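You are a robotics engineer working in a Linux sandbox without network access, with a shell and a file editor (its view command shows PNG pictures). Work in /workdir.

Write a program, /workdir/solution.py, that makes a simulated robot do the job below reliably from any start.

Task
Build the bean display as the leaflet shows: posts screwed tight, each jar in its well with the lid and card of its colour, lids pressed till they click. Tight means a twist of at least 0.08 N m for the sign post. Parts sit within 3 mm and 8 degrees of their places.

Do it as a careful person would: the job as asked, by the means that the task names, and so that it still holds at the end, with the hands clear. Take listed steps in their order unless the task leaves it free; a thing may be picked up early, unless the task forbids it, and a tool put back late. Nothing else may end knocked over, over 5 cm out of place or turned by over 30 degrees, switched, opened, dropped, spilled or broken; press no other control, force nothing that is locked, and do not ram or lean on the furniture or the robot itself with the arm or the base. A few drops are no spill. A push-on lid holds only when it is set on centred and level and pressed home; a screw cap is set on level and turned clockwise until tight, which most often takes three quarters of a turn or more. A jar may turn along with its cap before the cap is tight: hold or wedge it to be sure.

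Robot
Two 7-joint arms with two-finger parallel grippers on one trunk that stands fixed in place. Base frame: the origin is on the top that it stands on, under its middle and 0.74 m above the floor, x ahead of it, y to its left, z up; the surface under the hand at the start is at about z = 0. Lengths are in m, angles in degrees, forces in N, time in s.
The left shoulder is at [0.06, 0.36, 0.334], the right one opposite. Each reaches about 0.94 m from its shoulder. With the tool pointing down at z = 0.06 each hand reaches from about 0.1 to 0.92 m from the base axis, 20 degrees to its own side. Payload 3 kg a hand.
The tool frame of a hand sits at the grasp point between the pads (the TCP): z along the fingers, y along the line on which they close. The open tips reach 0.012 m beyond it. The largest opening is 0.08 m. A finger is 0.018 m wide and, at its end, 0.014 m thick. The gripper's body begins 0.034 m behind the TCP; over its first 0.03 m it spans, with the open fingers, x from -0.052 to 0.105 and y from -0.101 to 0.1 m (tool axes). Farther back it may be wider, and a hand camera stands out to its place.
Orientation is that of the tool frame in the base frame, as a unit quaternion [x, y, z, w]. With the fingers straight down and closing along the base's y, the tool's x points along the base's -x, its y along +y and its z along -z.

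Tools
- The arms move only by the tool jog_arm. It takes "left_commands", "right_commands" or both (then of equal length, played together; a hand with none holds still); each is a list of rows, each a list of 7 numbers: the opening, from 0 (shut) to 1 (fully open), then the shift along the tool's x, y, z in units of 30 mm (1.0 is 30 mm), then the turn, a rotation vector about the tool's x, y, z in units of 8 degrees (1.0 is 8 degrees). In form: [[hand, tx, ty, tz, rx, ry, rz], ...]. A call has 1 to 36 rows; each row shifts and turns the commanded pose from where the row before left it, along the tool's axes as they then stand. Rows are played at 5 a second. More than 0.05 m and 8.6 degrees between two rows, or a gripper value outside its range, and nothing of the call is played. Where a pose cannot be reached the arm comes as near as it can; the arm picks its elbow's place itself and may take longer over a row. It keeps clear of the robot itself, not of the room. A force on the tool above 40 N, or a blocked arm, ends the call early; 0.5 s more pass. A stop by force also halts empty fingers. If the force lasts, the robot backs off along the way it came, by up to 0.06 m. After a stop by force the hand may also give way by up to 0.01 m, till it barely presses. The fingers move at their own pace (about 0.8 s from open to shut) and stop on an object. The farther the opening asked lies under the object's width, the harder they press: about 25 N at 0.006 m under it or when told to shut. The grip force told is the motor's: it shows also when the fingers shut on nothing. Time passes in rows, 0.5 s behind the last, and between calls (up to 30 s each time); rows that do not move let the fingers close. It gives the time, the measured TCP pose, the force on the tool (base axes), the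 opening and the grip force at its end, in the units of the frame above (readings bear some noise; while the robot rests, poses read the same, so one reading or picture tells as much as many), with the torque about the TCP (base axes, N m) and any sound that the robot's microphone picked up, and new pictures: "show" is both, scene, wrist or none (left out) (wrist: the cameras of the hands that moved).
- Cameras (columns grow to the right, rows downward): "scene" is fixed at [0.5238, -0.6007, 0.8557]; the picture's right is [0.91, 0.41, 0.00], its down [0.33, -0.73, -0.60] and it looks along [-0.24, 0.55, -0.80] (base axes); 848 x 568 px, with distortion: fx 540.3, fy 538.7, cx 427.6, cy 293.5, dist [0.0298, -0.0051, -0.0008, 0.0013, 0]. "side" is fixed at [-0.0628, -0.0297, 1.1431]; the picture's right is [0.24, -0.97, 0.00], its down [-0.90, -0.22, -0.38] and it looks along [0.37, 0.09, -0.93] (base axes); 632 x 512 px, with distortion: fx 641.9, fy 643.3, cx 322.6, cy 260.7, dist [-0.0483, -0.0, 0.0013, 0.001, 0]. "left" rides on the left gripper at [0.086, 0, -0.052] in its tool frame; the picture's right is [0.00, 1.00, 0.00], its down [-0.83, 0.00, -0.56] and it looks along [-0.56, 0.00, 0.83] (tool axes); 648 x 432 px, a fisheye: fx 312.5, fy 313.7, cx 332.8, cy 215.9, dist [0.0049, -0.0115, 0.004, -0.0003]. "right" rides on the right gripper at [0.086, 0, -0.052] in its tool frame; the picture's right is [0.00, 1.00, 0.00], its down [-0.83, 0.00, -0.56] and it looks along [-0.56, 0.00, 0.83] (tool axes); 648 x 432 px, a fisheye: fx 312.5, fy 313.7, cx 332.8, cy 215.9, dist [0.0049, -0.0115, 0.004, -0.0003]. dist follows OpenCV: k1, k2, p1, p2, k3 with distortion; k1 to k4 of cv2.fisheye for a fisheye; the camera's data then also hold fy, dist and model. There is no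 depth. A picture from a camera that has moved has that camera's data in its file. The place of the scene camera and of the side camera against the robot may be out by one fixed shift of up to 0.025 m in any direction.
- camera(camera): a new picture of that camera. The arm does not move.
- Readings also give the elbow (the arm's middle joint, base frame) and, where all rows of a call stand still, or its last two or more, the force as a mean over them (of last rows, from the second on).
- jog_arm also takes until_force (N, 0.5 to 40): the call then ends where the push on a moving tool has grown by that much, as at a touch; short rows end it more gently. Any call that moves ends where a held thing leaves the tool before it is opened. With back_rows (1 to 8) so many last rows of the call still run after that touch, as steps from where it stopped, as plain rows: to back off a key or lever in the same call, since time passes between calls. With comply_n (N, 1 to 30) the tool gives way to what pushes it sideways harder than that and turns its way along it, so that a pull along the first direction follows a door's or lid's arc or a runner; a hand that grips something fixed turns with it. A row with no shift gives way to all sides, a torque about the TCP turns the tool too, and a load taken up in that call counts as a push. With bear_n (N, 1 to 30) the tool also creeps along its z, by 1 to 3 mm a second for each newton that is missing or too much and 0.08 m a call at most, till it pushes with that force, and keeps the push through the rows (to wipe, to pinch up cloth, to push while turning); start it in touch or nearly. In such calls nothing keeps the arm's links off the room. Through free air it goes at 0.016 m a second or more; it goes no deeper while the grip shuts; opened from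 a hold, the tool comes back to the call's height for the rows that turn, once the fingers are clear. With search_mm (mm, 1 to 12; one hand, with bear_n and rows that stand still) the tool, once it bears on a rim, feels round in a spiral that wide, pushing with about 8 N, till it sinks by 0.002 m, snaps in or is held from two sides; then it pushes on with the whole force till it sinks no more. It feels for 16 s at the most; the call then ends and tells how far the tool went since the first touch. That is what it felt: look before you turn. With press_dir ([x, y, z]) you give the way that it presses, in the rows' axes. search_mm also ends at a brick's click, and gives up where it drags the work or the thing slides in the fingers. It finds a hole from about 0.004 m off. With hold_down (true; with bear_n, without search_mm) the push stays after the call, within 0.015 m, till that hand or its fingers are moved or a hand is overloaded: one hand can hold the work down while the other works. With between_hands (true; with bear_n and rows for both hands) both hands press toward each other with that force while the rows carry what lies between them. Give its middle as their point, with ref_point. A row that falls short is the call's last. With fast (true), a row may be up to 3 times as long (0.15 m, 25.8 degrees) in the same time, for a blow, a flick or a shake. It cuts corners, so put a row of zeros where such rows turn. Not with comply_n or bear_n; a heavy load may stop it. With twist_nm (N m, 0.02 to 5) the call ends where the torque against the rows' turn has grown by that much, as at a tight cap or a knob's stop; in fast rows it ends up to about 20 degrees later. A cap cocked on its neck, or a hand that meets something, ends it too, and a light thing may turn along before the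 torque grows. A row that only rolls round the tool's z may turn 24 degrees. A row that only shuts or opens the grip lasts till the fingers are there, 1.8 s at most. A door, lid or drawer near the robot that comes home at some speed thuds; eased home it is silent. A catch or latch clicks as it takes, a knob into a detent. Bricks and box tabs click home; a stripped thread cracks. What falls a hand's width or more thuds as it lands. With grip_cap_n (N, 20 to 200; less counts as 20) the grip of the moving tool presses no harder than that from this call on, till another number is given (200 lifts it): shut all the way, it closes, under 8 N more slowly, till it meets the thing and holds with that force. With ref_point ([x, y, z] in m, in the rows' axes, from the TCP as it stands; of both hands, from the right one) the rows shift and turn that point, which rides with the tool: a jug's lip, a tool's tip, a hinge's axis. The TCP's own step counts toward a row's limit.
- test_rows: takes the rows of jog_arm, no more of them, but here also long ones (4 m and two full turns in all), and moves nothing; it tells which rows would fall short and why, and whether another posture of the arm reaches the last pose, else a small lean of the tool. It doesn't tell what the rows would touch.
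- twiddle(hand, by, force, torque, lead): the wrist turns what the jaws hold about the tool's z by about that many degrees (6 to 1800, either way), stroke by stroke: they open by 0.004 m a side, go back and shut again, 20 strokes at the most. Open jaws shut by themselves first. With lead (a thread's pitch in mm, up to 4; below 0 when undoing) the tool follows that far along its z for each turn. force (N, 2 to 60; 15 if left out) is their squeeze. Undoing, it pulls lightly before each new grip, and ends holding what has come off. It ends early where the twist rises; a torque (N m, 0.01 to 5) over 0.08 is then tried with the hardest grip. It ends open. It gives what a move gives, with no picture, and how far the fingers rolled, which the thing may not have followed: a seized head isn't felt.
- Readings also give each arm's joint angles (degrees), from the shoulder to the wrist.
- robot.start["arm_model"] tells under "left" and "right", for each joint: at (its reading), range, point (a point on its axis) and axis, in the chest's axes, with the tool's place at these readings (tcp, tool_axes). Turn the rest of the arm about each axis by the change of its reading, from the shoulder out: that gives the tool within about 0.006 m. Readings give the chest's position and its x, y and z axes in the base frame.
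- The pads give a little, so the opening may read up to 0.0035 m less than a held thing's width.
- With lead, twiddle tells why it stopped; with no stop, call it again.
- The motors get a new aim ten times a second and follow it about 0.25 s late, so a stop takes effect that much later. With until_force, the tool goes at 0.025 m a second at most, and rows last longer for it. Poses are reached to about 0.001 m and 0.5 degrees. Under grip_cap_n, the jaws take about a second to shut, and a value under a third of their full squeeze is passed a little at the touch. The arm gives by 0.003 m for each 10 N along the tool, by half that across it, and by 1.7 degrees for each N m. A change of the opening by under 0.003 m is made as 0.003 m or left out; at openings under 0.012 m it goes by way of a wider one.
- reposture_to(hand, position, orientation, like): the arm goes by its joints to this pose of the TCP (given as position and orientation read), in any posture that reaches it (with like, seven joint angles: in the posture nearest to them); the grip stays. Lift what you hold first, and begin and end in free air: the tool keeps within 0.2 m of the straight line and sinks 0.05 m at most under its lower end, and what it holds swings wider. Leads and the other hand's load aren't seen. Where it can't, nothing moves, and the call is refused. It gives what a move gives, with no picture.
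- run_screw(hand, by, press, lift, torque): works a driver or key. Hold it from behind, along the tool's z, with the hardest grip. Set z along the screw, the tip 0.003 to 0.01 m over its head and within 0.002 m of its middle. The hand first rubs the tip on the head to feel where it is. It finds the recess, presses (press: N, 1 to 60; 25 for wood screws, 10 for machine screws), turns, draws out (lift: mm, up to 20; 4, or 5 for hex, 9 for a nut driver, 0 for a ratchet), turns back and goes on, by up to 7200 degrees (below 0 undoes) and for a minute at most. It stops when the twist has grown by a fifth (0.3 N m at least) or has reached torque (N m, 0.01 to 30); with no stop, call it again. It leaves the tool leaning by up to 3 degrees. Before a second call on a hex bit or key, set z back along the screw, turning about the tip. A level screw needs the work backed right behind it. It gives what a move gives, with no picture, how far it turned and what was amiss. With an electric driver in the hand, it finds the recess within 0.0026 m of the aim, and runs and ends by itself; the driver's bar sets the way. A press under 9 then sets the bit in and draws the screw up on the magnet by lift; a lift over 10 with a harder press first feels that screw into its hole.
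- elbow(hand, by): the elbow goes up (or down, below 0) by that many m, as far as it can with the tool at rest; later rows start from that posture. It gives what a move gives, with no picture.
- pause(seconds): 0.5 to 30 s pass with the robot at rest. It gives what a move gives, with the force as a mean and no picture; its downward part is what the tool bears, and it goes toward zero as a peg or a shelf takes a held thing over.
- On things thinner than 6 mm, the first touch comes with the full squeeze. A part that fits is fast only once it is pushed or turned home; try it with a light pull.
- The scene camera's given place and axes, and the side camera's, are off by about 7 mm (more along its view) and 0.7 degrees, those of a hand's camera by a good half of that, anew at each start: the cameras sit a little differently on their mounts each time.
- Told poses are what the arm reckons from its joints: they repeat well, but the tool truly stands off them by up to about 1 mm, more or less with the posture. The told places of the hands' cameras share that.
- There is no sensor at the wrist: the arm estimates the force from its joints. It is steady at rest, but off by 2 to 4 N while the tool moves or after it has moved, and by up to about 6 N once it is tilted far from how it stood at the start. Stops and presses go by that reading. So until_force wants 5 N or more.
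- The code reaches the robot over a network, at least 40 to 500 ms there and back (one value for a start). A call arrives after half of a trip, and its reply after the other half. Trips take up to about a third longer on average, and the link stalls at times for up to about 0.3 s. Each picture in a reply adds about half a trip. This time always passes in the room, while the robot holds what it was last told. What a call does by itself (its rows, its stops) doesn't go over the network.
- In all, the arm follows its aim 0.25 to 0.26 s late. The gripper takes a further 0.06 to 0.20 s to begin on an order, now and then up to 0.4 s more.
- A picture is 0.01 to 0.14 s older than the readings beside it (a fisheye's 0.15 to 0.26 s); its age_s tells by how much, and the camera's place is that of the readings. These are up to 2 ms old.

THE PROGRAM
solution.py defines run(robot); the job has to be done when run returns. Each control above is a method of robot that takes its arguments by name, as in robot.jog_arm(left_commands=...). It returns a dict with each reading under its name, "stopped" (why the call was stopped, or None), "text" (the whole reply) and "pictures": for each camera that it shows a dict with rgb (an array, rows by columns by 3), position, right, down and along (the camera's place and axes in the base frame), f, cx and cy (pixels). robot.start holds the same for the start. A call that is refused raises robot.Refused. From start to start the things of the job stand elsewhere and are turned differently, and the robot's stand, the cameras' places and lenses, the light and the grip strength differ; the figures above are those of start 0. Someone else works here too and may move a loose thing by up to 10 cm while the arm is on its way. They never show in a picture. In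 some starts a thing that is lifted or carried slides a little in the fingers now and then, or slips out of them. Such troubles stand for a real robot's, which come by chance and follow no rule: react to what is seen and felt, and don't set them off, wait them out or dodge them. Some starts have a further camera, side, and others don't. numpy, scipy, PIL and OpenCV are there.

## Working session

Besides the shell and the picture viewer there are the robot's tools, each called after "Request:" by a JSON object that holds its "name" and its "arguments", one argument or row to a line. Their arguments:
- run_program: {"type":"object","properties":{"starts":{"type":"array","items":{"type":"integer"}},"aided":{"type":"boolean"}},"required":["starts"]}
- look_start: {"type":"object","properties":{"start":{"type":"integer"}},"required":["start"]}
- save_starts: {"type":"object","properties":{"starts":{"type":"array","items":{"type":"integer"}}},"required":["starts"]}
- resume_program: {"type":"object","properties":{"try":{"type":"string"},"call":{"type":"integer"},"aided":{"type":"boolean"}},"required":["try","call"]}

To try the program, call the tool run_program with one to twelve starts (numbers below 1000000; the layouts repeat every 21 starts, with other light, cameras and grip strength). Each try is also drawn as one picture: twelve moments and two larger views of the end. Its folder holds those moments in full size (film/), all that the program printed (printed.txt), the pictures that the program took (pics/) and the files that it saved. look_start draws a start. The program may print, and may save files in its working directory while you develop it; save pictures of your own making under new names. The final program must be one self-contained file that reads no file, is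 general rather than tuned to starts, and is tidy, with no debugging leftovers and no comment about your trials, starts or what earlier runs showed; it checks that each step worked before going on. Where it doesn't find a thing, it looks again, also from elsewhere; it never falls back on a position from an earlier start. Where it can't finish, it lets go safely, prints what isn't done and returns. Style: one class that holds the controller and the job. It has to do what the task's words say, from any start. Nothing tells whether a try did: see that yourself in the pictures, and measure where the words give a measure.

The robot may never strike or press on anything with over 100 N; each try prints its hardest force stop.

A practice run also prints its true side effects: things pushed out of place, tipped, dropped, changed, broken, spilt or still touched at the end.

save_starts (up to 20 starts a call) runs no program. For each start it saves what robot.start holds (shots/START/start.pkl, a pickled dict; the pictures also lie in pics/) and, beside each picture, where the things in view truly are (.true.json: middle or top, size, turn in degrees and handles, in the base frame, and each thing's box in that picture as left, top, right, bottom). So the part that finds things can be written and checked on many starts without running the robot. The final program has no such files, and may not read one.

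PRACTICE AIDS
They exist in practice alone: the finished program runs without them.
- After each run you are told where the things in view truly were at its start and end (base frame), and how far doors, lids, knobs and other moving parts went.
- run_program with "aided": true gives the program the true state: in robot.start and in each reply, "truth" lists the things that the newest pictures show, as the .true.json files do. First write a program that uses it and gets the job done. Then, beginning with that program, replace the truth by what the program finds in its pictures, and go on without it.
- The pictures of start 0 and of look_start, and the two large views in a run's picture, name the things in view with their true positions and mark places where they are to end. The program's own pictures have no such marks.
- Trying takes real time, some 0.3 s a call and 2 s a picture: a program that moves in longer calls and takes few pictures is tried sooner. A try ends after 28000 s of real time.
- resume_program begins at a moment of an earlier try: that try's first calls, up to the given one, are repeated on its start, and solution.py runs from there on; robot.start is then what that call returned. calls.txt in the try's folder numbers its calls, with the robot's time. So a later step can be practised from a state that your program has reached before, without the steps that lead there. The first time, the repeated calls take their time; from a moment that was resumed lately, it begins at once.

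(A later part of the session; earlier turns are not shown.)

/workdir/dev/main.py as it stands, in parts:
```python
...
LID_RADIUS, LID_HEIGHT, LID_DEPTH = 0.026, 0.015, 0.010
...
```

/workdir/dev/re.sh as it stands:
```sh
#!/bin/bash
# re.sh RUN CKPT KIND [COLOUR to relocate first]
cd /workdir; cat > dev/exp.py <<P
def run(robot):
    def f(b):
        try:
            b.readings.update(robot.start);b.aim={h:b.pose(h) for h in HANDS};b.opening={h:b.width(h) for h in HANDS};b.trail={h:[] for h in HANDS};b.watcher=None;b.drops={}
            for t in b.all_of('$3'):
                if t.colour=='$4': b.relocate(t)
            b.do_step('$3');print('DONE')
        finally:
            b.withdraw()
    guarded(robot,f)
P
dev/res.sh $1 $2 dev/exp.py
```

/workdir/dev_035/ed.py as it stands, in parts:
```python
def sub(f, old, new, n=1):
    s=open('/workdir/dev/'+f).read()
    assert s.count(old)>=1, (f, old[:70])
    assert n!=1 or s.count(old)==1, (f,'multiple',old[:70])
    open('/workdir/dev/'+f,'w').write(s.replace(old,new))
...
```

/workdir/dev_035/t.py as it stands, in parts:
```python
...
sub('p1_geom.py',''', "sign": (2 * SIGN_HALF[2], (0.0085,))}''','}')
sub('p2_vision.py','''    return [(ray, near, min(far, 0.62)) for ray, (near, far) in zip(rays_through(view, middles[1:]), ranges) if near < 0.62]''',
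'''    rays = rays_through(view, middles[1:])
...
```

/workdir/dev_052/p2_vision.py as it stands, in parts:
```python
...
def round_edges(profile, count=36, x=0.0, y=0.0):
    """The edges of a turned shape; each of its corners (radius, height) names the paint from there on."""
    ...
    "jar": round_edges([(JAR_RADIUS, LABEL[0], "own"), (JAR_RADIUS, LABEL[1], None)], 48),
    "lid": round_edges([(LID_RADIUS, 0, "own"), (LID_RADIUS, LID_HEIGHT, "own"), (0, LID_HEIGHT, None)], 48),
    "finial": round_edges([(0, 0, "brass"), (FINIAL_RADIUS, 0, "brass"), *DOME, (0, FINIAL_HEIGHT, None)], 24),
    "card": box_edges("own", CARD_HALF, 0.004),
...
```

```bash
cd /workdir/dev; cat p4_look.py; cat p7_job.py
```

```text
    # ------------------------------------------------------------------------------------- looking

    def look(self, hand):
        """A new picture from a hand's camera, taken once the arm has settled."""
        picture = self.stand(hand, 2, show="wrist")["pictures"][hand]
        rgb = np.array(picture["rgb"], np.uint8)
        tints = rgb[20:280:4, 80:-80:4].reshape(-1, 3).astype(np.float32) + 1
        grey = self.grey.setdefault(hand, np.median(tints / tints[:, 1:2], 0))
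        axes = np.array([picture["right"], picture["down"], picture["along"]]).T
        view = Record(hand=hand, rgb=rgb, grey=grey, maps=paint_maps(rgb / grey), told_p=np.array(picture["position"]),
                      told_R=Rotation.from_matrix(axes).as_matrix(), lens=np.r_[picture["dist"][::-1], 1],
                      focal=np.array([picture["f"], picture["fy"]]), centre=np.array([picture["cx"], picture["cy"]]),
                      solids=placed(hand_solids(self.width(hand)), *self.pose(hand))
                      + self.robot_solids(hand) + self.arm_solids(hand, 3))
        return mounted(view, self.mount[hand])

    def arm_solids(self, hand, last):
        """An arm's links, up to some last one, as they stand in the way of a camera."""
        arm = self.arms[hand]
        return [solid(centre, [0.85 * radius] * 3, 0.85 * radius) for centre, radius, link
                in zip(link_balls(arm, self.joints(hand)[None])[0], arm.balls[:, 3], arm.link) if link <= last]

    def robot_solids(self, hand):
        """The rest of the robot, as it stands in the way of a hand's camera."""
        mate = self.mate(hand)
        return (FEET + MAST + self.arm_solids(mate, 6)
                + placed(hand_solids(self.width(mate)) + HAND_FITTINGS, *self.pose(mate)))

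    def look_from(self, hand, eyes, R, penalty=0.0, other=False):
        """The view from the best of some camera places, or None. The other arm stays if it is to count."""
        beside = other is not False
        q, cost = self.postures_for(hand, eyes - R @ CAMERA_AT, R, self.solids(), other)
        penalty = penalty + np.linalg.norm(q - self.joints(hand), axis=1) / 250
        cost = np.where(cost < 1.6 + beside, cost + penalty, np.inf)
        order = np.argsort(cost)[:np.isfinite(cost).sum()]
        clear = (q[i] for i in order if self.posture_gap(hand, q[i:i + 1], other)[0] > 0.015)
        for posture in itertools.islice(clear, 4):
            if self.travel(hand, posture, beside):
                return self.look(hand)
        return None

    def look_at(self, hand, target, distance, unlike=(), pitches=(0, 17, 34), axis=UP):
        """A view of a point, roughly along an axis, with the camera turned otherwise than in some views; or None."""
        R = np.array([pointing_down(yaw, pitch) for yaw in range(0, 360, 30) for pitch in pitches])
        along = R @ CAMERA_ALONG
        eyes = target - distance * along
        unfit = hidden(target, eyes, FEET + MAST + self.bulks(within=target)) | (np.abs(along @ axis) < 0.6)
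        penalty = np.where(unfit, np.inf, 0.0)
        for view in unlike:
            penalty += 3 * np.exp(-((along - view.R[:, 2]) ** 2).sum(1) / 0.15
                                  - ((R[:, :, 1] - view.R[:, 0]) ** 2).sum(1) / 1.5)
        return self.look_from(hand, eyes, R, penalty)

    def look_down(self, hand, x, y, z, pitch):
        return self.look_from(hand, np.array([[x, y, z]]), pointing_down(0, pitch)[None])

    def watch(self, hand, things):
        """A view by the other hand's camera of what is under a hand, across that hand's own view; or None."""
        mate = self.mate(hand)
        if self.watcher == mate:
            return self.look(mate)
        points = np.vstack([OUTLINES[thing.kind].point @ thing.R.T + thing.p for thing in things])
        points = points[self.random.choice(len(points), 60)]
        solids = self.robot_solids(mate) + self.bulks(things)
        facing = np.array([pointing_down(yaw, pitch) for yaw in range(0, 360, 20) for pitch in (65, 78, 91, 104)] * 3)
        distance, along = np.repeat([0.21, 0.29, 0.38], len(facing) // 3), facing @ CAMERA_ALONG
        eyes = points.mean(0) - distance[:, None] * along
        blind = np.array([hidden(eye, points, solids).mean() for eye in eyes])
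        penalty = 8 * blind + 8 * distance - 3 * np.abs(along @ self.pose(hand)[1][:, 1])
        order, rolls = np.argsort(penalty)[:(blind < 0.75).sum()], spin(unit(CAMERA_ALONG), range(0, 360, 45))
        for first in range(0, len(order), 24):
            some = np.repeat(order[first:first + 24], len(rolls))
            view = self.look_from(mate, eyes[some], facing[some] @ np.resize(rolls, (len(some), 3, 3)), penalty[some],
                                  np.array([self.joints(hand), self.stance.above, self.stance.below]))
            if view:
                self.watcher = mate
                return view
        return None

    def register(self, view):
        """Shifts a view by what the base shows its place to be off."""
        solids = self.bulks([self.base]) + [piece for thing in self.in_hands() for piece in bulk_of(thing, 0.003)]
        seen = fit([view], self.base, free(0.001, 0.001, 0.0007, 0.15, 0.15, 0.2), 0.003, solids)
        if seen.match > 0.5 and seen.cover > 0.08:
            turn = self.base.R @ seen.R.T
            view.p, view.R = self.base.p + turn @ (view.p - seen.p), turn @ view.R
        return view

    # ----------------------------------------------------------------------------------- the survey

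    def sight_base(self, view, base):
        seen = fit([view], base, free(0.02, 0.02, 0.02, 2, 2, 3), 0.016, [])
        return seen if seen.match > 0.7 and seen.cover > 0.55 else None

    def find_base(self):
        for hand, x, y in (("right", 0.26, -0.02), ("left", 0.26, 0.1), ("right", 0.36, -0.2), ("left", 0.38, 0.0)):
            view = self.look_down(hand, x, y, 0.42, 34)
            seen = view and self.sight_base(view, find_bar([view], "base", "wood", BASE_HALF, BASE_TOP))
            if seen:
                self.base = part("base", seen.p * [1, 1, 0], spin(UP, heading(seen.R)))
                self.things.append(self.base)
                return view
        raise RuntimeError("the base was not found")

    def survey_side(self, hand, views):
        """Adds views of the base from all round and of one side of the table; calibrates the camera on them."""
        side, middle = SIDE[hand], self.base.p[1]
        for _ in range(5):
            view = self.look_at(hand, self.base.p + BASE_TOP * UP, 0.3, [v for v in views if v.hand == hand])
            views += [view] if view else []
        for place in ((0.18, side * 0.14, 0.34, 34), (0.42, middle + side * 0.08, 0.40, 10),
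                      (0.44, middle + side * 0.33, 0.38, 25), (0.26, middle + side * 0.48, 0.36, 34)):
            view = self.look_down(hand, *place)
            views += [view] if view else []
        own = [view for view in views if view.hand == hand]
        sightings = [(view, seen) for view in own if (seen := self.sight_base(view, self.base))]
        if len(sightings) < 3:
            raise RuntimeError(f"the {hand} camera could not be calibrated on the base")
        self.mount[hand], p, R = solve_mount(*zip(*sightings))
        for view in own:
            mounted(view, self.mount[hand])
        return p, R

    def identify(self, views, wanted, found):
        """Adds the wanted parts that the views show to those found, and returns those still wanted."""
        missing = []
        for kind, colour, count in wanted:
            places = [thing for thing in search(views, kind, colour, bulk_of(self.base))
                      if certainty(thing) > (0.7 if kind == "disc" else 0.45)]
            if len(places) < count:
                missing.append((kind, colour, count))
            else:
                found += places[:count]
        return missing

    def sweep(self):
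        """Closer views of the table, spot by spot."""
        for x, y in ((0.47, -0.1), (0.1, 0.15), (0.1, -0.15), (0.35, -0.33), (0.35, 0.33), (0.5, 0.25),
                     (0.15, 0.42), (0.15, -0.42), (0.5, -0.4), (0.5, 0.45)):
            target = np.array([x, self.base.p[1] + y, 0.03])
            views = [self.look_at(hand, target, 0.34, pitches=(5, 17)) for hand in HANDS]
            yield [view for view in views if view]

    def survey(self):
        """Finds the base, calibrates both cameras, finds all the parts and reads the leaflet."""
        for hand in HANDS:
            p = self.aim[hand][0]
            self.move(hand, np.array([min(p[0], 0.5), p[1], max(p[2], 0.33)]), step=0.04)
        views = [self.find_base()]
        poses = [self.survey_side(hand, views) for hand in reversed(HANDS)]
        self.base.p = np.mean([p for p, _ in poses], 0)
        self.base.R = spin(UP, np.mean([heading(R) for _, R in poses]))
        found, further = [], self.sweep()
        missing = self.identify(views, WANTED, found)
        while missing and (more := next(further, None)) is not None:
            views += more
            missing = self.identify(views, missing, found)
        if missing:
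            raise RuntimeError("not found: " + ", ".join(f"{colour or 'a'} {kind}" for kind, colour, _ in missing))
        self.things += [thing for thing in found if thing.kind != "disc"]
        self.read_leaflet([thing for thing in found if thing.kind == "disc"])
        posts, cards = self.all_of("post"), self.all_of("card")
        for kind, contents, lengthwise in (("holder", posts, posts[0].p - posts[1].p),
                                           ("rack", cards, sum(card.R[:, 1] for card in cards))):
            self.things.append(part(kind, *midway(contents, lengthwise)))
            for thing in contents:
                thing.host = self.things[-1]
                self.berths.append(altered(thing))
        self.table = table_from(find_table_edge(views))
        self.surveyed = True

    def read_leaflet(self, discs):
        """Takes the colours' order, from left to right, and the leaflet's own place from its view from above."""
        discs = sorted(discs, key=lambda disc: -disc.p[1])
        if any(abs(np.linalg.norm(a.p - b.p) - DISC_PITCH) > 0.005 for a, b in zip(discs, discs[1:])):
            raise RuntimeError("the leaflet could not be read")
        self.order = [disc.colour for disc in discs]
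        p, R = midway(discs, discs[0].p - discs[-1].p)
        self.things.append(part("leaflet", p - R @ DISCS_AT, R))

    def all_of(self, kind):
        return [thing for thing in self.things if thing.kind == kind]

    # --------------------------------------------------------------------- a part that is hemmed in

    def ways_out(self, thing, solids):
        """The level directions in which a thing can be pushed, those that end in the most room first."""
        ways, balls = spin(UP, ROUND) @ EX, balls_of(thing.kind)
        centres = thing.p + balls[:, :3] @ thing.R.T
        gaps = [gap_to(solids, centres + length * ways[:, None], balls[:, 3], 0.001)
                for length in np.linspace(0, NUDGE, 6)]
        rings = middle_of(thing) * [1, 1, 0] + 0.045 * UP + NUDGE * ways[:, None] + 0.07 * ways
        room = gap_to(solids, rings.reshape(-1, 1, 3), np.zeros(1), 0.08).reshape(len(ways), -1).mean(1)
        unbarred = (np.min(gaps, 0) >= gaps[0]) & ((rings[..., 0].min(1) > self.table.edge) | (ways[:, 0] > 0))
        return [ways[i] for i in np.argsort(-room) if unbarred[i]]

    def pushes(self, thing):
        """The spots behind a thing, each with a stance and a direction, from which the fingertips can push it out."""
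        others, middle = self.solids([thing])[1:] + FEET[::4], middle_of(thing)
        for way in self.ways_out(thing, others):
            behind = middle - np.arange(0.03, 0.2, 0.002)[:, None] * way
            behind = behind[np.argmax(gap_to(bulk_of(thing), behind[:, None], np.zeros(1)) > 0.025)]
            spot = part("face", np.r_[behind[:2], max(middle[2] - 0.01, 0)])
            met = [body for share in (0.5, 1) for body in placed(others, -share * NUDGE * way, np.eye(3))]
            stances = [stance for hand in HANDS
                       for stance in self.stances(hand, spot, grips_for("face"), 0, self.solids() + met)]
            if stances:
                yield spot, min(stances, key=lambda stance: stance.cost + stance.grip.cost), way

    def nudge(self, thing):
        """Pushes a part that no grip gets at toward open table; whether it moved."""
        start = middle_of(thing)
        for spot, stance, way in itertools.islice(self.pushes(thing), 4):
            hand = stance.hand
            self.set_opening(hand, 0)
            if self.travel(hand, stance.above) and self.descend(spot, stance):
                self.move(hand, self.aim[hand][0] + NUDGE * way, step=0.003, until_force=8)
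                self.rise(hand, "face")
                self.relocate(thing)
            if np.linalg.norm(middle_of(thing) - start) > 0.003:
                return True
        return False

    # ------------------------------------------------------------------------ a card that lies flat

    def course_to_edge(self, start, turn, solids):
        """The shifts and turns, in small steps, that take a flat card over roomy table to the edge behind the robot.

        A long course ends short of the edge, for another look.
        """
        grid = np.moveaxis(np.mgrid[0:0.8:0.01, -0.55:0.4:0.01, :1], 0, -1)[:, :, 0]
        grid += [self.table.edge + 2 * CARD_HALF[2] - JUT - FACE, self.base.p[1], start[2]]
        room = gap_to(solids[1:] + FEET + NOOKS, grid.reshape(-1, 1, 3), np.zeros(1), 0.13).reshape(grid.shape[:2])
        effort = 1 + (0.07 / np.maximum(room, 0.02)) ** 4
        ahead = np.where(grid[..., 0] == grid[0, 0, 0], effort, np.inf)
        for _ in range(200):
            ahead = np.minimum.reduce([ahead, *(minimum_filter(ahead, size) + length * effort
                                                for size, length in (((1, 3), 1), ((3, 1), 1), (3, 1.41)))])
        cells = np.moveaxis(np.indices(room.shape), 0, -1).reshape(-1, 2)
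        way = [np.linalg.norm(grid - start, axis=-1).argmin()]
        while cells[way[-1], 0] > 0:
            way.append(np.where(np.abs(cells - cells[way[-1]]).max(1) == 1, ahead.ravel(), np.inf).argmin())
        way = way[1:] or way
        points, turning = grid.reshape(-1, 3)[way], int(abs(turn) / 8)
        spot = np.argmax(np.minimum(room.ravel()[way], 0.05 + points[:, 0] / 2))
        points = np.vstack([start, np.repeat(points, 1 + turning * (np.arange(len(way)) == spot), 0)])
        points = points[:-4] if len(points) > 14 else points
        return points - start, turn * np.clip((np.arange(len(points)) - spot) / (turning + 1), 0, 1)

    def headway(self, hand, q, p, R, solids, planning):
        """For each posture, through how many of its row of poses it gets clear and at ease, and at what cost."""
        arm, balls = self.arms[hand], hand_balls(hand, HANDLING["face"].width)
< truncated lines 254-312 >
... @ axes.T))
            card.p, card.R = np.r_[self.pose(hand)[0][:2], start[2]] + turned @ (card.p - start), turned @ card.R
            self.set_push(hand, 0)
            self.rise(hand, "face")
        if is_propped(card) or not self.confirms([self.look(hand)], card) or card.match < 0.7:
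            self.relocate(card)

    def salvage(self, card):
        """Slides a fallen card part way over the table's edge; returns a plan to take it by its faces, or None."""
        self.relocate(card)
        for _ in range(25):
            top = card.p + 2 * CARD_HALF[2] * card.R[:, 2]
            if abs(self.table.edge - JUT - top[0]) < 0.003 and card.R[0, 2] < -0.98:
                break
            self.shove(card)
        else:
            return None
        solids, site = self.solids([card]), next(site for site in self.open_sites("card") if site.colour == card.colour)
        grips = [grip for grip in grips_for("card", PITCHES[:4]) if not is_shallow(card, grip)]
        plans = (self.plan(tipped_up(card), seat, solids, grips, SCOOP_PLAY)
                 for seat in [site, *self.spare_sites(card, site, solids)])
        return next(filter(None, plans), None)

    # ------------------------------------------------------------------------------------- the job

    def lay_out(self):
        """The sites of all the parts, in the leaflet's order."""
        def site(kind, colour, host, x, y, z):
            return altered(part(kind, self.base.p + self.base.R @ [x, y, z], self.base.R, colour),
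                           host=host, thing=None, tight=False)

        stations, ends, floor = list(zip(self.order, STATIONS)), (HOLE_Y, -HOLE_Y), BASE_TOP - WELL_DEPTH
        posts = [site("post", None, self.base, HOLE_X, y, BASE_TOP) for y in ends]
        jars = [site("jar", colour, self.base, WELL_X, y, floor) for colour, y in stations]
        lids = [site("lid", jar.colour, jar, WELL_X, y, floor + JAR_HEIGHT - LID_DEPTH)
                for jar, y in zip(jars, STATIONS)]
        cards = [site("card", colour, self.base, SLOT_X, y, BASE_TOP - SLOT_DEPTH) for colour, y in stations]
        finials = [site("finial", None, post, HOLE_X, y, BASE_TOP + WOOD + PIN - FINIAL_DEPTH)
                   for post, y in zip(posts, ends)]
        self.sites = [*posts, *jars, *lids, *cards, site("sign", None, self.base, HOLE_X, 0, BASE_TOP + WOOD), *finials]

    def open_sites(self, kind):
        return [site for site in self.sites if site.kind == kind and site.thing is None]

    def parts_for(self, site):
        """The parts that may go to a site: of its colour, not yet built in, and with no other in the way."""
        return [thing for thing in self.all_of(site.kind) if thing.colour == site.colour
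                and not any(other.thing is thing for other in self.sites)
                and all(other is thing and not thing.parked for other in self.standing_on(site))]

    def built_before(self, kind, shift):
        """The solids that the display will have when a kind's turn comes, if the base is shifted so."""
        built = [self.base, *(site for site in self.sites if site.kind in STEPS[:STEPS.index(kind)])]
        return [piece for site in built for piece in bulk_of(altered(site, p=site.p + shift))]

    def clear_ahead(self, shift):
        """Moves parts that the growing display would hem in to open table."""
        for kind in ("lid", "sign", "finial"):
            gone = [thing for thing in self.things if thing.kind in STEPS[:STEPS.index(kind)]]
            for thing in self.all_of(kind):
                later = self.solids(gone + [thing]) + self.built_before(kind, shift)
                site = next(site for site in self.sites if (site.kind, site.colour) == (kind, thing.colour))
                if not any(self.easiest_stance(thing, grips, later)
                           for grips in (grips_for(kind)[:3], grips_for(kind)[3:])):
                    for _ in range(3):
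                        plan = self.relay(thing, altered(site, p=site.p + shift), self.solids([thing]), later)
                        if plan is None or self.carry_out(thing, plan):
                            break

    def slides(self, host, point, length):
        """The shifts of the rack or the base that take a point away from the robot, and how cramped each leaves it."""
        shifts, balls = length * spin(UP, [0, 30, -30, 55, -55]) @ off_robot(point), balls_of(host.kind)
        others = self.bulks([thing for thing in self.things if root(thing) is host])
        room = gap_to(others, (host.p + shifts)[:, None] + balls[:, :3] @ host.R.T, balls[:, 3], 0.008)
        return shifts, 1 - room / 0.008

    def drag(self, hand, host, shift):
        """Slides the rack or the base, which the fingers have hold of."""
        start = self.pose(hand)[0]
        self.move(hand, self.aim[hand][0] + shift, step=0.004, until_force=24 if host is self.base else 14)
        self.displace(host, host.p + (self.pose(hand)[0] - start) * [1, 1, 0], host.R)

    def slot_cost(self, slot, shift):
        """How hard it would be to put a card in its slot, with some room to spare, if the base were shifted so."""
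        shift = shift - 0.003 * off_robot(slot.p)
        solids = self.solids(self.things) + self.built_before("card", shift)
        for grips in (grips_for("card")[:20], grips_for("card")[20:]):
            costs = [stance.cost + stance.grip.cost for hand in HANDS
                     for stance in self.putting_stances(hand, altered(slot, p=slot.p + shift), grips, solids)]
            if costs:
                return min(costs)
        return np.inf

    def slide_base(self, jar, shift):
        """Slides the empty base, with the fingers in a jar's well."""
        stances = [stance for hand in HANDS for stance in self.stances(
            hand, altered(jar, kind="well"), grips_for("well")[:1], 0, self.solids([self.base]))]
        for stance in sorted(stances, key=lambda stance: stance.cost):
            if self.travel(stance.hand, stance.above):
                self.set_opening(stance.hand, HANDLING["well"].width)
                if self.track_base(self.look(stance.hand)) and self.descend(altered(jar, kind="well"), stance):
                    self.drag(stance.hand, self.base, shift)
                    self.rise(stance.hand, "well")
                return self.refind_base()

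    def make_room(self):
        """Slides the base off where the robot itself keeps the hands from a slot, and clears its surroundings."""
        still, origin, slots = np.zeros(3), self.base.p, self.open_sites("card")
        for jar, slot in 2 * list(zip(self.open_sites("jar"), slots)):
            length = min(SHIFT, MOST_SHIFT - np.linalg.norm(self.base.p - origin))
            if length > 0.01 and self.slot_cost(slot, still) > AWKWARD_SLOT:
                shifts, cramped = self.slides(self.base, slot.p, length)
                costs = cramped + [max(self.slot_cost(other, shift) for other in slots) for shift in shifts]
                self.clear_ahead(shifts[costs.argmin()])
                self.slide_base(jar, shifts[costs.argmin()])
        self.clear_ahead(still)

    def slide_rack(self):
        """Where the robot itself keeps the hands from a card, slides the rack off by another card."""
        pairs = [(card, site) for site in self.open_sites("card") for card in self.parts_for(site)]
        stuck = [card for card, site in pairs if not (
            self.plan(card, site, self.solids([card])) or self.relay(card, site, *2 * [self.solids([card])]))]
        handles = [(card, self.easiest_stance(card, grips_for("card"), self.solids([card])))
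                   for card, _ in pairs if stuck and card.host is stuck[0].host]
        for card, stance in sorted((pair for pair in handles if pair[1]), key=lambda pair: pair[1].cost):
            if self.reach(card, stance):
                hand, opening = stance.hand, self.opening[stance.hand]
                self.set_opening(hand, 0, rows=2)
                shifts, cramped = self.slides(card.host, stuck[0].p, SHIFT)
                self.drag(hand, card.host, shifts[cramped.argmin()])
                self.set_opening(hand, opening, rows=2)
                self.rise(hand, "card")
                return

    def choose(self, sites):
        """The part to move next and its plan. The hardest goes first, while there are free seats for a relay."""
        plans = [[(thing, plan) for thing in self.parts_for(site)
                  if (plan := self.plan(thing, site, self.solids([thing])))] for site in sites]
        least = [min((plan.cost for _, plan in pairs), default=np.inf) for pairs in plans]
        for i in np.argsort(least)[::-1]:
            for thing in self.parts_for(sites[i]) if least[i] > AWKWARD_PLAN else ():
                solids = self.solids([thing])
                plan = self.relay(thing, sites[i], solids, solids, least[i] - 1, is_fallen(thing) and not plans[i])
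                if plan:
                    return thing, plan
        direct = [pair for pairs in plans for pair in pairs]

        def cost(pair):
            thing, plan = pair
            rivals = [other for rival, other in direct if rival is not thing and other.site is not plan.site]
            rest = min((other.cost for other in rivals), default=50) if thing.colour is None else -2 * plan.cost
            in_the_way = distance_to(bulk_of(self.base)[0], middle_of(thing) * [1, 1, 0]) < 0.01
            return plan.cost + rest - 100 * in_the_way

        return min(direct, key=cost, default=(None, None))

    def stow(self, hand, plan):
        """Puts the held thing back, or else down wherever its grip allows."""
        thing = self.held[hand]
        places = [(thing.origin, plan)] if lean(thing.origin.R) < 3 else []
        spares = self.spare_sites(thing, plan.site, self.solids(), is_fallen(thing.origin))
        places += [(spare, None) for spare in spares]
        return any(self.holds(hand, thing.kind) and self.put(hand, *place) for place in places)

    def carry_out(self, thing, plan):
        """Takes a thing to the plan's site; where that fails, puts it down or finds out where it now is."""
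        hand = plan.hand
        if self.reach(thing, plan) and self.take(thing, plan) and self.put(hand, plan.site, plan.put):
            return True
        if self.held[hand] is not None and self.stow(hand, plan):
            self.balked[hand].append(plan.above)
            return False
        if self.held[hand] is not None:
            if self.holds(hand, thing.kind):
                raise RuntimeError(f"a {thing.kind} could be neither seated nor put down")
            self.in_hands()
            self.held[hand], thing.p = None, thing.p * [1, 1, 0]
        self.relocate(thing)
        return False

    def fell_in(self, thing, plan):
        """Whether a thing that got away has dropped into its seat; if so, the hand goes back over it.

        That is not enough for a lid, which is pressed on while it is held.
        """
        self.stance = plan.put
        return thing.kind != "lid" and is_in(thing, plan.site) and self.travel(plan.hand, plan.put.above)

    def tighten(self, post, site):
        """Grips a post that stands in its hole from straight above, and screws it tight."""
        for _ in range(3):
            stance = not site.tight and self.easiest_stance(post, grips_for("post")[:1], self.solids([post]))
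            if stance and self.reach(post, stance):
                site.tight = self.screw(stance.hand)
                self.rise(stance.hand, "post")
                self.track_base(self.look(stance.hand))
        if not site.tight:
            raise RuntimeError("a post could not be screwed tight")

    def finish(self, thing, site, hand):
        """Checks a part that was just let go on its site, and screws or presses it home; whether it is."""
        views = self.observe(hand, [thing])
        seen = views and self.sight_askew(views, thing, hand, site)
        if not views:
            self.refind_base()
        if not (seen and seen.match > 0.45 and seen.cover > 0.15):
            self.relocate(thing)
            seen, views = thing, []
        if not is_in(seen, site):
            thing.p, thing.R = seen.p, seen.R
            return False
        if site.kind == "post":
            self.tighten(thing, site)
        if site.kind == "card":
            home, high = (self.sight(views, altered(thing, p=site.p + lift * UP), sliding(thing, 0.001), 0.002)
                          for lift in (0, CARD_SLIDE))
            if seen.p[2] > site.p[2] + 0.0015 or support(home) < support(high) + 5:
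                return self.travel(hand, self.stance.above) and self.press_home(hand, thing)
        return True

    def do_step(self, kind):
        """Builds in all the parts of one kind."""
        for _ in range(14):
            sites = self.open_sites(kind)
            thing, plan = self.choose(sites)
            fallen = next(filter(is_fallen, self.all_of(kind)), None)
            if kind == "card" and fallen and not plan:
                thing, plan = fallen, self.salvage(fallen)
            if plan:
                seated = self.carry_out(thing, plan) or self.fell_in(thing, plan)
                if seated and any(plan.site is site for site in sites) and self.finish(thing, plan.site, plan.hand):
                    plan.site.thing = thing
            elif HANDLING[kind].turns is FLAT or not any(
                    self.nudge(thing) for thing in self.all_of(kind) if thing.host is None):
                break
        if self.open_sites(kind):
            raise RuntimeError(f"no way was found to seat each {kind}")

    def assemble(self):
        for kind in STEPS:
            if kind == "card":
                self.slide_rack()
            self.do_step(kind)

    def withdraw(self):
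        """Sets down what a hand still holds, and takes both hands away from the work."""
        for hand, thing in self.held.items():
            if thing is not None:
                for site in [thing.origin, *self.spare_sites(thing, None, self.solids())]:
                    stances = self.putting_stances(hand, site, [thing.grip], self.solids())
                    if stances and self.travel(hand, stances[0].above):
                        break
                self.move(hand, self.aim[hand][0] * [1, 1, 0], step=0.01, until_force=7)
                self.let_go(hand)
        for hand in 2 * HANDS:
            self.give_way(hand, self.joints(self.mate(hand)))

    def build(self):
        try:
            self.survey()
            self.lay_out()
            self.make_room()
            self.assemble()
            print("The display is built.")
        except (RuntimeError, self.robot.Refused) as trouble:
            undone = [f"{site.colour or 'a'} {site.kind}" for site in self.sites if site.thing is None]
            print(f"Stopped, as {trouble}. Not built in: {', '.join(undone) or 'all parts'}.")
        self.withdraw()
```

```bash
cd /workdir/dev; python3 - <<'E'
from ed import sub
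sub('p2_vision.py','''    "lid": round_edges([(LID_RADIUS, 0, "own"), (LID_RADIUS, LID_HEIGHT, "own"), (0, LID_HEIGHT, None)], 48),
''','''    "lid": round_edges([(0, 0, "own"), (LID_RADIUS, 0, "own"), (LID_RADIUS, LID_HEIGHT, "own"),
                        (0, LID_HEIGHT, None)], 48),
''')
E
grep -n 'OUTLINES' p*.py; cat p6_handle.py
```

```text
p2_vision.py:80:OUTLINES = {kind: outline_of(edges) for kind, edges in {
p2_vision.py:177:    outline = OUTLINES[thing.kind]
p2_vision.py:187:    outline = OUTLINES[thing.kind]
p2_vision.py:424:                   if (OUTLINES[thing.kind].point @ guess.R[2]).min() + guess.p[2] > -0.016]
p4_look.py:63:        points = np.vstack([OUTLINES[thing.kind].point @ thing.R.T + thing.p for thing in things])
p6_handle.py:20:        lever = np.linalg.norm(OUTLINES[thing.kind].point @ thing.R.T + thing.p - pivot, axis=1).max()

    # ------------------------------------------------------------------------------- keeping track

    def screens(self, thing):
        """The solids that may hide a thing."""
        return self.bulks([thing]) + [piece for other in self.in_hands() if other is not thing
                                      for piece in bulk_of(other, 0.001)]

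    def sight(self, views, thing, freedom, error):
        """A copy of a known thing, fitted to views in which it may be off by so much."""
        return fit(views, thing, freedom, error, self.screens(thing))

    def sight_askew(self, views, thing, hand, site):
        """A copy of a thing over or in a site, under a hand, fitted though it may have slid and tipped.

        It counts as having done so only where the pictures speak against the pose that it should have.
        """
        solids, (tcp, axes) = self.screens(thing), self.pose(hand)
        pivot, play = (tcp, 0.2) if thing is self.held[hand] else (middle_of(thing), 1.5)
        lever = np.linalg.norm(OUTLINES[thing.kind].point @ thing.R.T + thing.p - pivot, axis=1).max()

        def fitted(guess, slack):
            freedom = pivoting(guess, pivot, 0.001 * np.vstack([axes.T, slack * UP]),
                               axes.T * [[play], [max(slack, play)], [play]])
            return fit(views, guess, freedom, 0.003 + 0.001 * slack, solids)

        plain = fitted(thing, 1)
        if (1 - plain.match) * plain.samples < 8:
            return plain
        tips = spin(axes[:, 1], min(np.degrees(0.011 / lever), 20) * np.arange(-3, 4))
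        fits = [fitted(altered(thing, p=pivot + tip @ (thing.p - pivot) - slide * UP, R=tip @ thing.R), 5)
                for slide in SLIDES if thing.p[2] - slide > site.p[2] - 0.006 for tip in tips]
        askew = fitted(max((seen for seen in fits if seen.p[2] > site.p[2] - 0.004), key=support, default=plain), 2)
        return askew if askew.match > plain.match + 0.08 and support(askew) > support(plain) + 4 else plain

    def displace(self, thing, p, R):
        """Puts a thing at a new pose, with what it sits on and all else that sits there or is to."""
        origin, turn, bottom = thing.p, spin(UP, heading(R) - heading(thing.R)), root(thing)
        for other in self.things + self.sites + self.berths:
            if root(other) is bottom:
                other.p, other.R = p + turn @ (other.p - origin), turn @ other.R

    def track_base(self, view):
        """Follows the base, which is loose; False if the view shows that it is not where it was."""
        seen = self.sight([view], self.base, free(0.0015, 0.0015, 0, 0, 0, 0.4), 0.003)
        if seen.match > 0.5 and seen.cover > 0.06:
            self.displace(self.base, seen.p, seen.R)
        return seen.match > 0.3 or seen.cover < 0.1

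    def note_shove(self, views):
        """Follows the base farther, where the views clearly speak for its having been shoved."""
        still = self.sight(views, self.base, free(0.0005, 0.0005, 0, 0, 0, 0.1), 0.002)
        shoved = self.sight(views, self.base, free(0.005, 0.005, 0, 0, 0, 1.5), 0.012)
        if shoved.match > max(still.match + 0.12, 0.7) and shoved.cover > 0.3 and apart(shoved, still) > 0.003:
            self.displace(self.base, shoved.p, shoved.R)

    def observe(self, hand, things):
        """Both hands' views of what is under one of them; none if the base is not where it was."""
        across, own = self.watch(hand, things), self.look(hand)
        if across:
            self.note_shove([across, own])
        if not self.track_base(own):
            return []
        return [own, self.register(across)] if across else [own]

    def refind_base(self):
        """Finds the base anew, with all that stands on it, after it was moved."""
        p, R, views = self.base.p, self.base.R, []
        for hand in 2 * [hand for hand in HANDS if self.held[hand] is None]:
            view = self.look_at(hand, p + BASE_TOP * UP, 0.34, views)
            if view:
                views.append(view)
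                rough = find_bar(views, "base", "wood", BASE_HALF, BASE_TOP)
                self.displace(self.base, rough.p, rough.R)
                seen = self.sight(views, self.base, sliding(self.base, 0.008), 0.014)
                if seen.match > 0.6 and seen.cover > 0.35:
                    return self.displace(self.base, seen.p, seen.R)
                self.displace(self.base, p, R)
        raise RuntimeError("the base was lost")

    def recognise(self, views, thing):
        """Whether the views show a thing where it was, in a free seat or anywhere else; notes its pose."""
        was, solids = altered(thing), self.bulks([thing])
        seats = [seat for seat in self.sites + self.berths if seat.kind == thing.kind and not self.standing_on(seat)]
        for seat in seats if is_propped(was) else [was, *seats]:
            settle(thing, seat)
            if self.confirms(views, thing) and certainty(thing) > 0.5:
                return True
        settle(thing, was)
        known = self.bulks([thing, self.base, *self.all_of("holder"), *self.all_of("rack")])

        def surest(poses):
            return max((seen for seen in poses if certainty(seen) > 0.5 and seen.cover > 1.2 and all(
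                distance_to(body, middle_of(seen)) > 0 for body in known)), key=certainty, default=None)

        seen = surest(search(views, thing.kind, thing.colour, solids))
        if not seen or seen.match < 0.75:
            fallen = len(views) > 2 and surest(search_fallen(views, thing, solids, known))
            seen = fallen if not seen or len(views) < 3 or fallen and fallen.match > seen.match + 0.1 else seen
        if seen and seen.kind in ENDS and not openness(views, seen, solids):
            ends = (self.look_at(hand, middle_of(seen), 0.24, (), (-25, -10, 80), seen.R[:, 2]) for hand in HANDS)
            views = [*views, *filter(None, ends)]
        seen = seen and right_way_up(views, seen, was, solids)
        if seen and thing.host is not None and root(thing) is not self.base and lean(seen.R) < 1:
            self.displace(thing, seen.p, seen.R)
        elif seen:
            settle(thing, seen)
        return bool(seen)

    def relocate(self, thing):
        """Finds a thing anew, first round where it was, and then whatever it may have knocked aside."""
        middle = middle_of(thing) if thing.host else thing.p * [1, 1, 0] + 0.03 * UP
        hands = sorted(HANDS, key=lambda hand: np.linalg.norm(self.pose(hand)[0] - middle))
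        for distances in ((0.26, 0.33, 0.3), (0.36, 0.22, 0.28)):
            views = []
            close = ([self.look_at(hand, middle, distance, views)] for hand in hands for distance in distances)
            for more in itertools.chain(close, self.sweep()):
                views += [view for view in more if view]
                if len(views) > 1 and any(more) and self.recognise(views[-8:], thing):
                    return self.review(views[-8:], thing)
        raise RuntimeError(f"a {thing.kind} was lost")

    def review(self, views, found):
        """Looks for the other loose parts where the views show that they no longer stand."""
        for thing in self.things:
            if thing.kind in STEPS and thing is not found and root(thing) is not self.base:
                seen = self.sight(views, thing, sliding(thing, 0.002), 0.003)
                if seen.match < 0.4 and seen.cover > 1.2:
                    self.recognise(views, thing)

    def confirms(self, views, thing):
        """Whether the views show a thing about where it is thought to be; if so, its place is brought up to date."""
        seen = self.sight(views, thing, sliding(thing, 0.003), 0.005)
        if seen.match > 0.45 and seen.cover > 0.15:
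            thing.p, thing.R = seen.p, seen.R
        thing.match, thing.cover = seen.match, seen.cover
        return seen.match > 0.45 and seen.cover > 0.15

    def holds(self, hand, kind):
        """Whether a thing is still between the shut fingers, if only by a narrower part."""
        return self.width(hand) > 0.8 * HANDLING[kind].width - 0.002

    def sight_load(self, hand, views, site):
        """Measures how a held thing sits between the fingers; returns by how much it had moved in them."""
        thing, (tcp, axes) = self.held[hand], self.pose(hand)
        seen, before = self.sight_askew(views, thing, hand, site), thing.grip
        if seen.match > 0.4:
            thing.grip = altered(before, p=(seen.p - tcp) @ axes, R=axes.T @ seen.R)
        self.in_hands()
        return apart(thing.grip, before)

    # ----------------------------------------------------------------------- taking and letting go

    def descend(self, thing, stance):
        """Goes down from above a thing to its grip; back up, and False, if something is in the way."""
        hand, (p, R) = stance.hand, tool_at(thing, stance.grip, stance.turn)
        if not self.move(hand, p + 0.03 * UP, R, step=0.012, until_force=10)["stopped"]:
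            self.move(hand, p, R, step=0.004, until_force=9)
        arrived = np.linalg.norm(self.pose(hand)[0] - p) < 0.003
        if not arrived:
            self.rise(hand, thing.kind)
        return arrived

    def scoop(self, card, stance):
        """Brings a finger under a card that juts out, so far that it just misses the table as it shuts."""
        if not self.descend(tipped_up(card), stance):
            return False
        p, R = self.pose(stance.hand)
        tips = p + np.array([[0.009, 0, 0.012], [-0.009, 0, 0.012]]) @ R.T
        shift = (self.table.edge - 0.003 - max(tips[:, 0] - tips[:, 2] * R[0, 1] / R[2, 1])) * EX
        self.move(stance.hand, self.aim[stance.hand][0] + shift, step=0.004, until_force=9)
        card.p = tipped_up(card).p + shift
        return True

    def reach(self, thing, stance):
        """Brings the open fingers round a thing; False if it isn't there or they don't get there."""
        hand, self.stance = stance.hand, stance
        self.set_opening(hand, max(stance.grip.width + stance.play, NARROWEST))
        if self.travel(hand, stance.above):
            views = [self.look(hand)]
            if not self.confirms(views, thing):
                views += filter(None, [self.watch(hand, [thing])])
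                if not self.confirms(views, thing) and thing.cover > 0.3:
                    return False
            if self.scoop(thing, stance) if stance.play == SCOOP_PLAY else self.descend(thing, stance):
                return True
        self.balked[hand].append(stance.above)
        return False

    def take(self, thing, stance):
        """Grips the thing between the fingers and lifts it; False if it was not caught."""
        hand, opening = stance.hand, self.opening[stance.hand]
        self.set_opening(hand, 0, rows=2)
        if abs(self.width(hand) - stance.grip.width + 0.0005) < 0.0025:
            tcp, axes = self.pose(hand)
            thing.grip = altered(stance.grip, p=np.where(EY, stance.grip.p, (thing.p - tcp) @ axes))
            thing.origin = altered(thing, origin=None)
            self.held[hand], thing.sunk, thing.host = thing, 0.0, None
        else:
            self.set_opening(hand, opening)
        self.rise(hand, thing.kind)
        return self.held[hand] is not None

    def rise(self, hand, kind):
        steps = [0.004] * 5 + [(HANDLING[kind].depth + RISE - 0.02) / 6] * 6
        self.jog(hand, [(step * UP @ self.aim[hand][1], np.zeros(3)) for step in steps])

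    def let_go(self, hand):
        thing = self.held[hand]
        self.in_hands()
        self.held[hand] = None
        self.set_opening(hand, max(thing.grip.width + RELEASE_PLAY, NARROWEST), rows=2)
        self.rise(hand, thing.kind)

    # ------------------------------------------------------------------------------------- seating

    def set_push(self, hand, force):
        """Goes up or down by as much as the arm gives, till the tool presses on what it touches with a force."""
        for _ in range(2):
            self.jog(hand, [(GIVE * (max(self.push(hand)[2], 0) - force) * UP @ self.pose(hand)[1], np.zeros(3))])
            self.aim[hand] = self.pose(hand)

    def bear(self, hand, force, **options):
        """Presses straight down and takes the load off again; returns the height that the tool sank to."""
        self.stand(hand, 12, bear_n=force, press_dir=(-UP @ self.pose(hand)[1]).tolist(), **options)
        height = self.pose(hand)[0][2]
        self.set_push(hand, 0)
        return height

    def take_aim(self, hand, site, planned):
        """Brings the held thing over a site; returns the tool's pose that seats it, or None."""
        thing, how = self.held[hand], HANDLING[site.kind]
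        for _ in range(4):
            stances = self.putting_stances(hand, site, [thing.grip], self.solids())
            stances += [planned] if planned and apart(thing.grip, planned.grip) < SLID else []
            stances = stances or self.putting_stances(hand, altered(site, p=site.p + how.short * UP), [thing.grip],
                                                      self.solids())
            if not stances or not self.holds(hand, thing.kind):
                break
            stance = self.stance = stances[0]
            if not self.travel(hand, stance.above):
                self.balked[hand].append(stance.above)
                continue
            p, R = tool_at(site, thing.grip, stance.turn)
            self.move(hand, p + (how.depth + HOVER) * UP, R, step=0.012, until_force=10)
            views = self.observe(hand, [*self.in_hands(), site])
            if not self.holds(hand, thing.kind):
                break
            if views and self.sight_load(hand, views, site) < SLID:
                return tool_at(self.centred(site, views), thing.grip, stance.turn)
            self.rise(hand, thing.kind)
            if not views:
                self.refind_base()
        return None

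    def centred(self, site, views):
        """A site as it lies on its jar or its pin, which have some play."""
        if site.host is None or site.host.kind not in ("jar", "post"):
            return site
        host = site.host.thing
        shown = altered(host, kind="pin") if host.kind == "post" else host
        seen = fit(views, shown, sliding(host, 0.001), 0.003, self.screens(host))
        return altered(site, p=np.r_[(seen if seen.match > 0.5 and seen.cover > 0.3 else host).p[:2], site.p[2]])

    def lower(self, hand, site, p, R):
        """Lowers the held thing into its seat, feeling round where it is caught; whether it got in."""
        how = HANDLING[site.kind]
        end = p + CARD_SLIDE * UP if site.kind == "card" else p - 0.002 * UP
        enough = max(end[2], p[2]) + how.short
        for peck in PECKS if site.kind == "post" else PECKS[:1]:
            aside = midway([site], R[:, 1])[1] @ peck
            self.move(hand, p + aside + (how.depth + 0.003) * UP, R, step=0.004, until_force=12)
            if not self.holds(hand, site.kind):
                return False
            touched = self.move(hand, end + aside, R, step=0.0015, until_force=7)["stopped"]
            height = self.pose(hand)[0][2]
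            if height < enough or not touched or not self.holds(hand, site.kind):
                break
        on_rim = touched and enough < height < p[2] + how.depth + 0.004
        if on_rim and site.kind != "post" and site.host and self.holds(hand, site.kind):
            height = self.bear(hand, 8, search_mm=3)
            if site.kind == "card" and height < end[2]:
                self.move(hand, np.r_[self.aim[hand][0][:2], end[2]], step=0.003)
        return height < enough and self.holds(hand, site.kind)

    def seen_in(self, hand, site):
        """Whether the pictures, too, have the held thing in its seat."""
        views = self.observe(hand, [*self.in_hands(), site])
        if views:
            self.sight_load(hand, views, site)
        return is_in(self.held[hand], site)

    def screw(self, hand):
        """Turns the post between the fingers until it is tight; whether it is."""
        self.give_way(self.mate(hand), self.joints(hand))
        start, rolled, tight = self.pose(hand)[0], 0.0, False
        for force, torque in ((20, 1.2), (20, 1.2), (60, 1.05), (60, 1.05)):
            reply = self.call("twiddle", hand=hand, by=1.25 * THREAD_TURN - min(rolled, THREAD_TURN), force=force,
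                              torque=torque * TIGHT, lead=THREAD_PITCH)
            self.aim[hand], self.opening[hand] = self.pose(hand), self.width(hand)
            rolled += reply.get("fingers rolled", 0)
            tight = "torque asked" in str(reply["stopped"])
            if tight and rolled > 0.9 * THREAD_TURN:
                break
            self.move(hand, np.r_[start[:2], self.aim[hand][0][2]])
        if tight:
            self.call("twiddle", hand=hand, by=40, force=20, torque=1.6 * TIGHT)
            self.aim[hand], self.opening[hand] = self.pose(hand), self.width(hand)
        return tight

    def snapped(self):
        return "snap" in self.heard or "click" in self.heard

    def click(self, hand):
        """Presses the held lid harder and harder until it is heard to snap on; whether it was."""
        for force in CLICK_FORCES:
            self.bear(hand, force)
            if self.snapped():
                return True
        return False

    def press_home(self, hand, card):
        """Pushes a card down with the shut fingertips, as near its middle as they can get; whether it is home."""
        self.set_opening(hand, 0)
        R = self.aim[hand][1]
        tip = R @ [-0.009 * np.sign(R[2, 0].round(1)), 0, 0.012]
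        shifts = np.array([0, 1, -1, 2, -2, 3, -3, 4, -4]) * 0.006
        goals = card.p + 2 * CARD_HALF[2] * UP - tip + shifts[:, None] * card.R[:, 1]
        gaps = np.min([self.hand_gap(self.load_balls(hand), goals + rise * UP, np.tile(R, (len(goals), 1, 1)),
                                     self.solids([card])) for rise in (0, 0.015, 0.03, 0.05)], 0)
        goal = goals[np.argmax(np.minimum(gaps, 0.003) - 0.01 * np.abs(shifts))]
        self.move(hand, np.r_[goal[:2], self.aim[hand][0][2]], until_force=10)
        self.move(hand, goal + 0.016 * UP, step=0.012, until_force=10)
        touched = self.move(hand, goal - 0.004 * UP, step=0.0012, until_force=6)["stopped"]
        height = self.pose(hand)[0][2]
        if touched and height > goal[2] + 0.002:
            height = self.bear(hand, 14)
        self.rise(hand, "card")
        return bool(touched) and height < goal[2] + 0.0025

    def put(self, hand, site, planned=None):
        """Seats the held thing on a site, makes it fast where that is its place, and lets go."""
        thing, self.heard = self.held[hand], ""
        final = any(site is other for other in self.sites)
        for _ in range(4):
            aim = self.take_aim(hand, site, planned)
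            if aim is None:
                return False
            seated = self.lower(hand, site, *aim) and self.seen_in(hand, site)
            if final and site.kind == "lid":
                seated = self.snapped() or seated and self.click(hand)
            if seated:
                if final and site.kind == "post" and apart(thing.grip, grips_for("post")[0]) < SLID:
                    site.tight = self.screw(hand)
                self.let_go(hand)
                settle(thing, site)
                thing.parked = not final and thing.kind == "post" and site.host is not None
                return True
            self.rise(hand, site.kind)
        self.balked[hand].append(self.stance.above)
        return False
```

```bash
cd /workdir; dev/re.sh 056_start72 489 lid; ls -la solution.py; cat dev/res.sh; cat dev/ev.sh dev/cl.sh
```

```text
resume at call 489
-rw-r--r-- 1 agent agent 152031 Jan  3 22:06 solution.py
#!/bin/bash
# res.sh run ckptname exp.py : builds solution.py with the checkpoint embedded
cd /workdir; dev/build.sh $3
python3 - <<P
import base64,zlib,pickle
raw=open('runs/$1/ck_$2.pkl','rb').read()
open('solution.py','a').write('\nSTATE=%r\n'%base64.b64encode(zlib.compress(raw)).decode())
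print('resume at call',pickle.loads(raw)[0])
P
#!/bin/bash
# notable events of runs
for d in "$@"; do echo "## $d"; awk '/== /{split($0,a,"== ");split(a[2],b," \\[");cur=b[1]} /STOW|NUDGE|SHOVED|RELOCATE|FOUND|FAILED|FALSE|NOT SEEN|REFUSED|REFIND|lower False|press_home False|Error|heard (thud|crack|knock)|above 40|blocked|exceeded/{print cur":"substr($0,1,130)} /(take_aim|seen_in|finish) v/{s=$0;sub(/.* d\[/,"",s);sub(/\].*/,"",s);split(s,v," ");if(v[1]^2+v[2]^2+v[3]^2>12)print cur":"substr($0,6,120)}' runs/$d/log.txt | uniq; done
#!/bin/bash
grep -v "confirms .* m0\.[0-3]\|track_base\|review\|^  File\|^    [a-z]" runs/$1/log.txt | sed 's/(the readings are from after the stop)//; s/jog_arm [a-z]* stopped in//; s/([a-z]* hand)://; s/the force on the tool//' | cut -c1-150
```

Request:
{"name": "resume_program", "arguments": {
  "try": "056_start72",
  "call": 489
}}

```text
start 72: the program ran to its end; ended at 1470 s after 142 calls; force stops 0; side effects: none; picture: runs/059_start72/film.png
truly, at the start (base frame, m): house blend jar middle [0.219, 0.355, 0.031], turned -33.0 degrees; house blend card middle [0.273, -0.391, 0.028], turned -92.0 degrees; highland coffee jar middle [0.011, 0.098, 0.031], turned 72.0 degrees; highland coffee card middle [0.275, -0.311, 0.028], turned -92.0 degrees; filter coffee jar middle [0.341, 0.333, 0.031], turned 79.0 degrees; filter coffee card middle [0.329, -0.393, 0.028], turned -92.0 degrees; valley coffee jar middle [0.171, 0.253, 0.031], turned -70.0 degrees; valley coffee card middle [0.331, -0.313, 0.028], turned -92.0 degrees; brass finial middle [0.425, 0.002, 0.013], turned -94.0 degrees; brass finial middle [0.088, 0.195, 0.013], turned -36.0 degrees; header sign middle [0.318, -0.002, 0.023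], turned -83.0 degrees; jar lid middle [0.195, -0.502, 0.008], turned -76.0 degrees; jar lid middle [0.411, -0.187, 0.008], turned -103.0 degrees; jar lid middle [0.297, -0.514, 0.008], turned 100.0 degrees; jar lid middle [0.503, -0.333, 0.008], turned 117.0 degrees; sign post middle [0.412, 0.189, 0.09], turned -98.0 degrees
truly, at the end (base frame, m): house blend jar middle [0.238, 0.053, 0.045], turned -129.0 degrees; house blend card middle [0.273, -0.391, 0.028], turned -92.0 degrees; highland coffee jar middle [0.231, -0.031, 0.045], turned 55.0 degrees; highland coffee card middle [0.275, -0.311, 0.028], turned -92.0 degrees; filter coffee jar middle [0.222, -0.115, 0.045], turned 148.0 degrees; filter coffee card middle [0.329, -0.393, 0.028], turned -92.0 degrees; valley coffee jar middle [0.217, -0.198, 0.045], turned 56.0 degrees; valley coffee card middle [0.331, -0.313, 0.028], turned -92.0 degrees; brass finial middle [0.425, 0.002, 0.013], turned -94.0 degrees; brass finial middle [0.088, 0.195, 0.013], turned -36.0 degrees; header sign middle [0.323, -0.001, 0.023], turned -85.0 degrees; jar lid middle [0.238, 0.053, 0.074], turned -117.0 degrees; jar lid middle [0.409, -0.189, 0.008], turned -99.0 degrees; jar lid middle [0.222, -0.115, 0.074], turned -174.0 degrees; jar lid middle [0.217, -0.198, 0.074], turned -105.0 degrees; sign post middle [0.252, -0.241, 0.1], turned -151.0 degrees
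33 pics; 631 calls; cpu 81 clock 1469.8 MB 167
```

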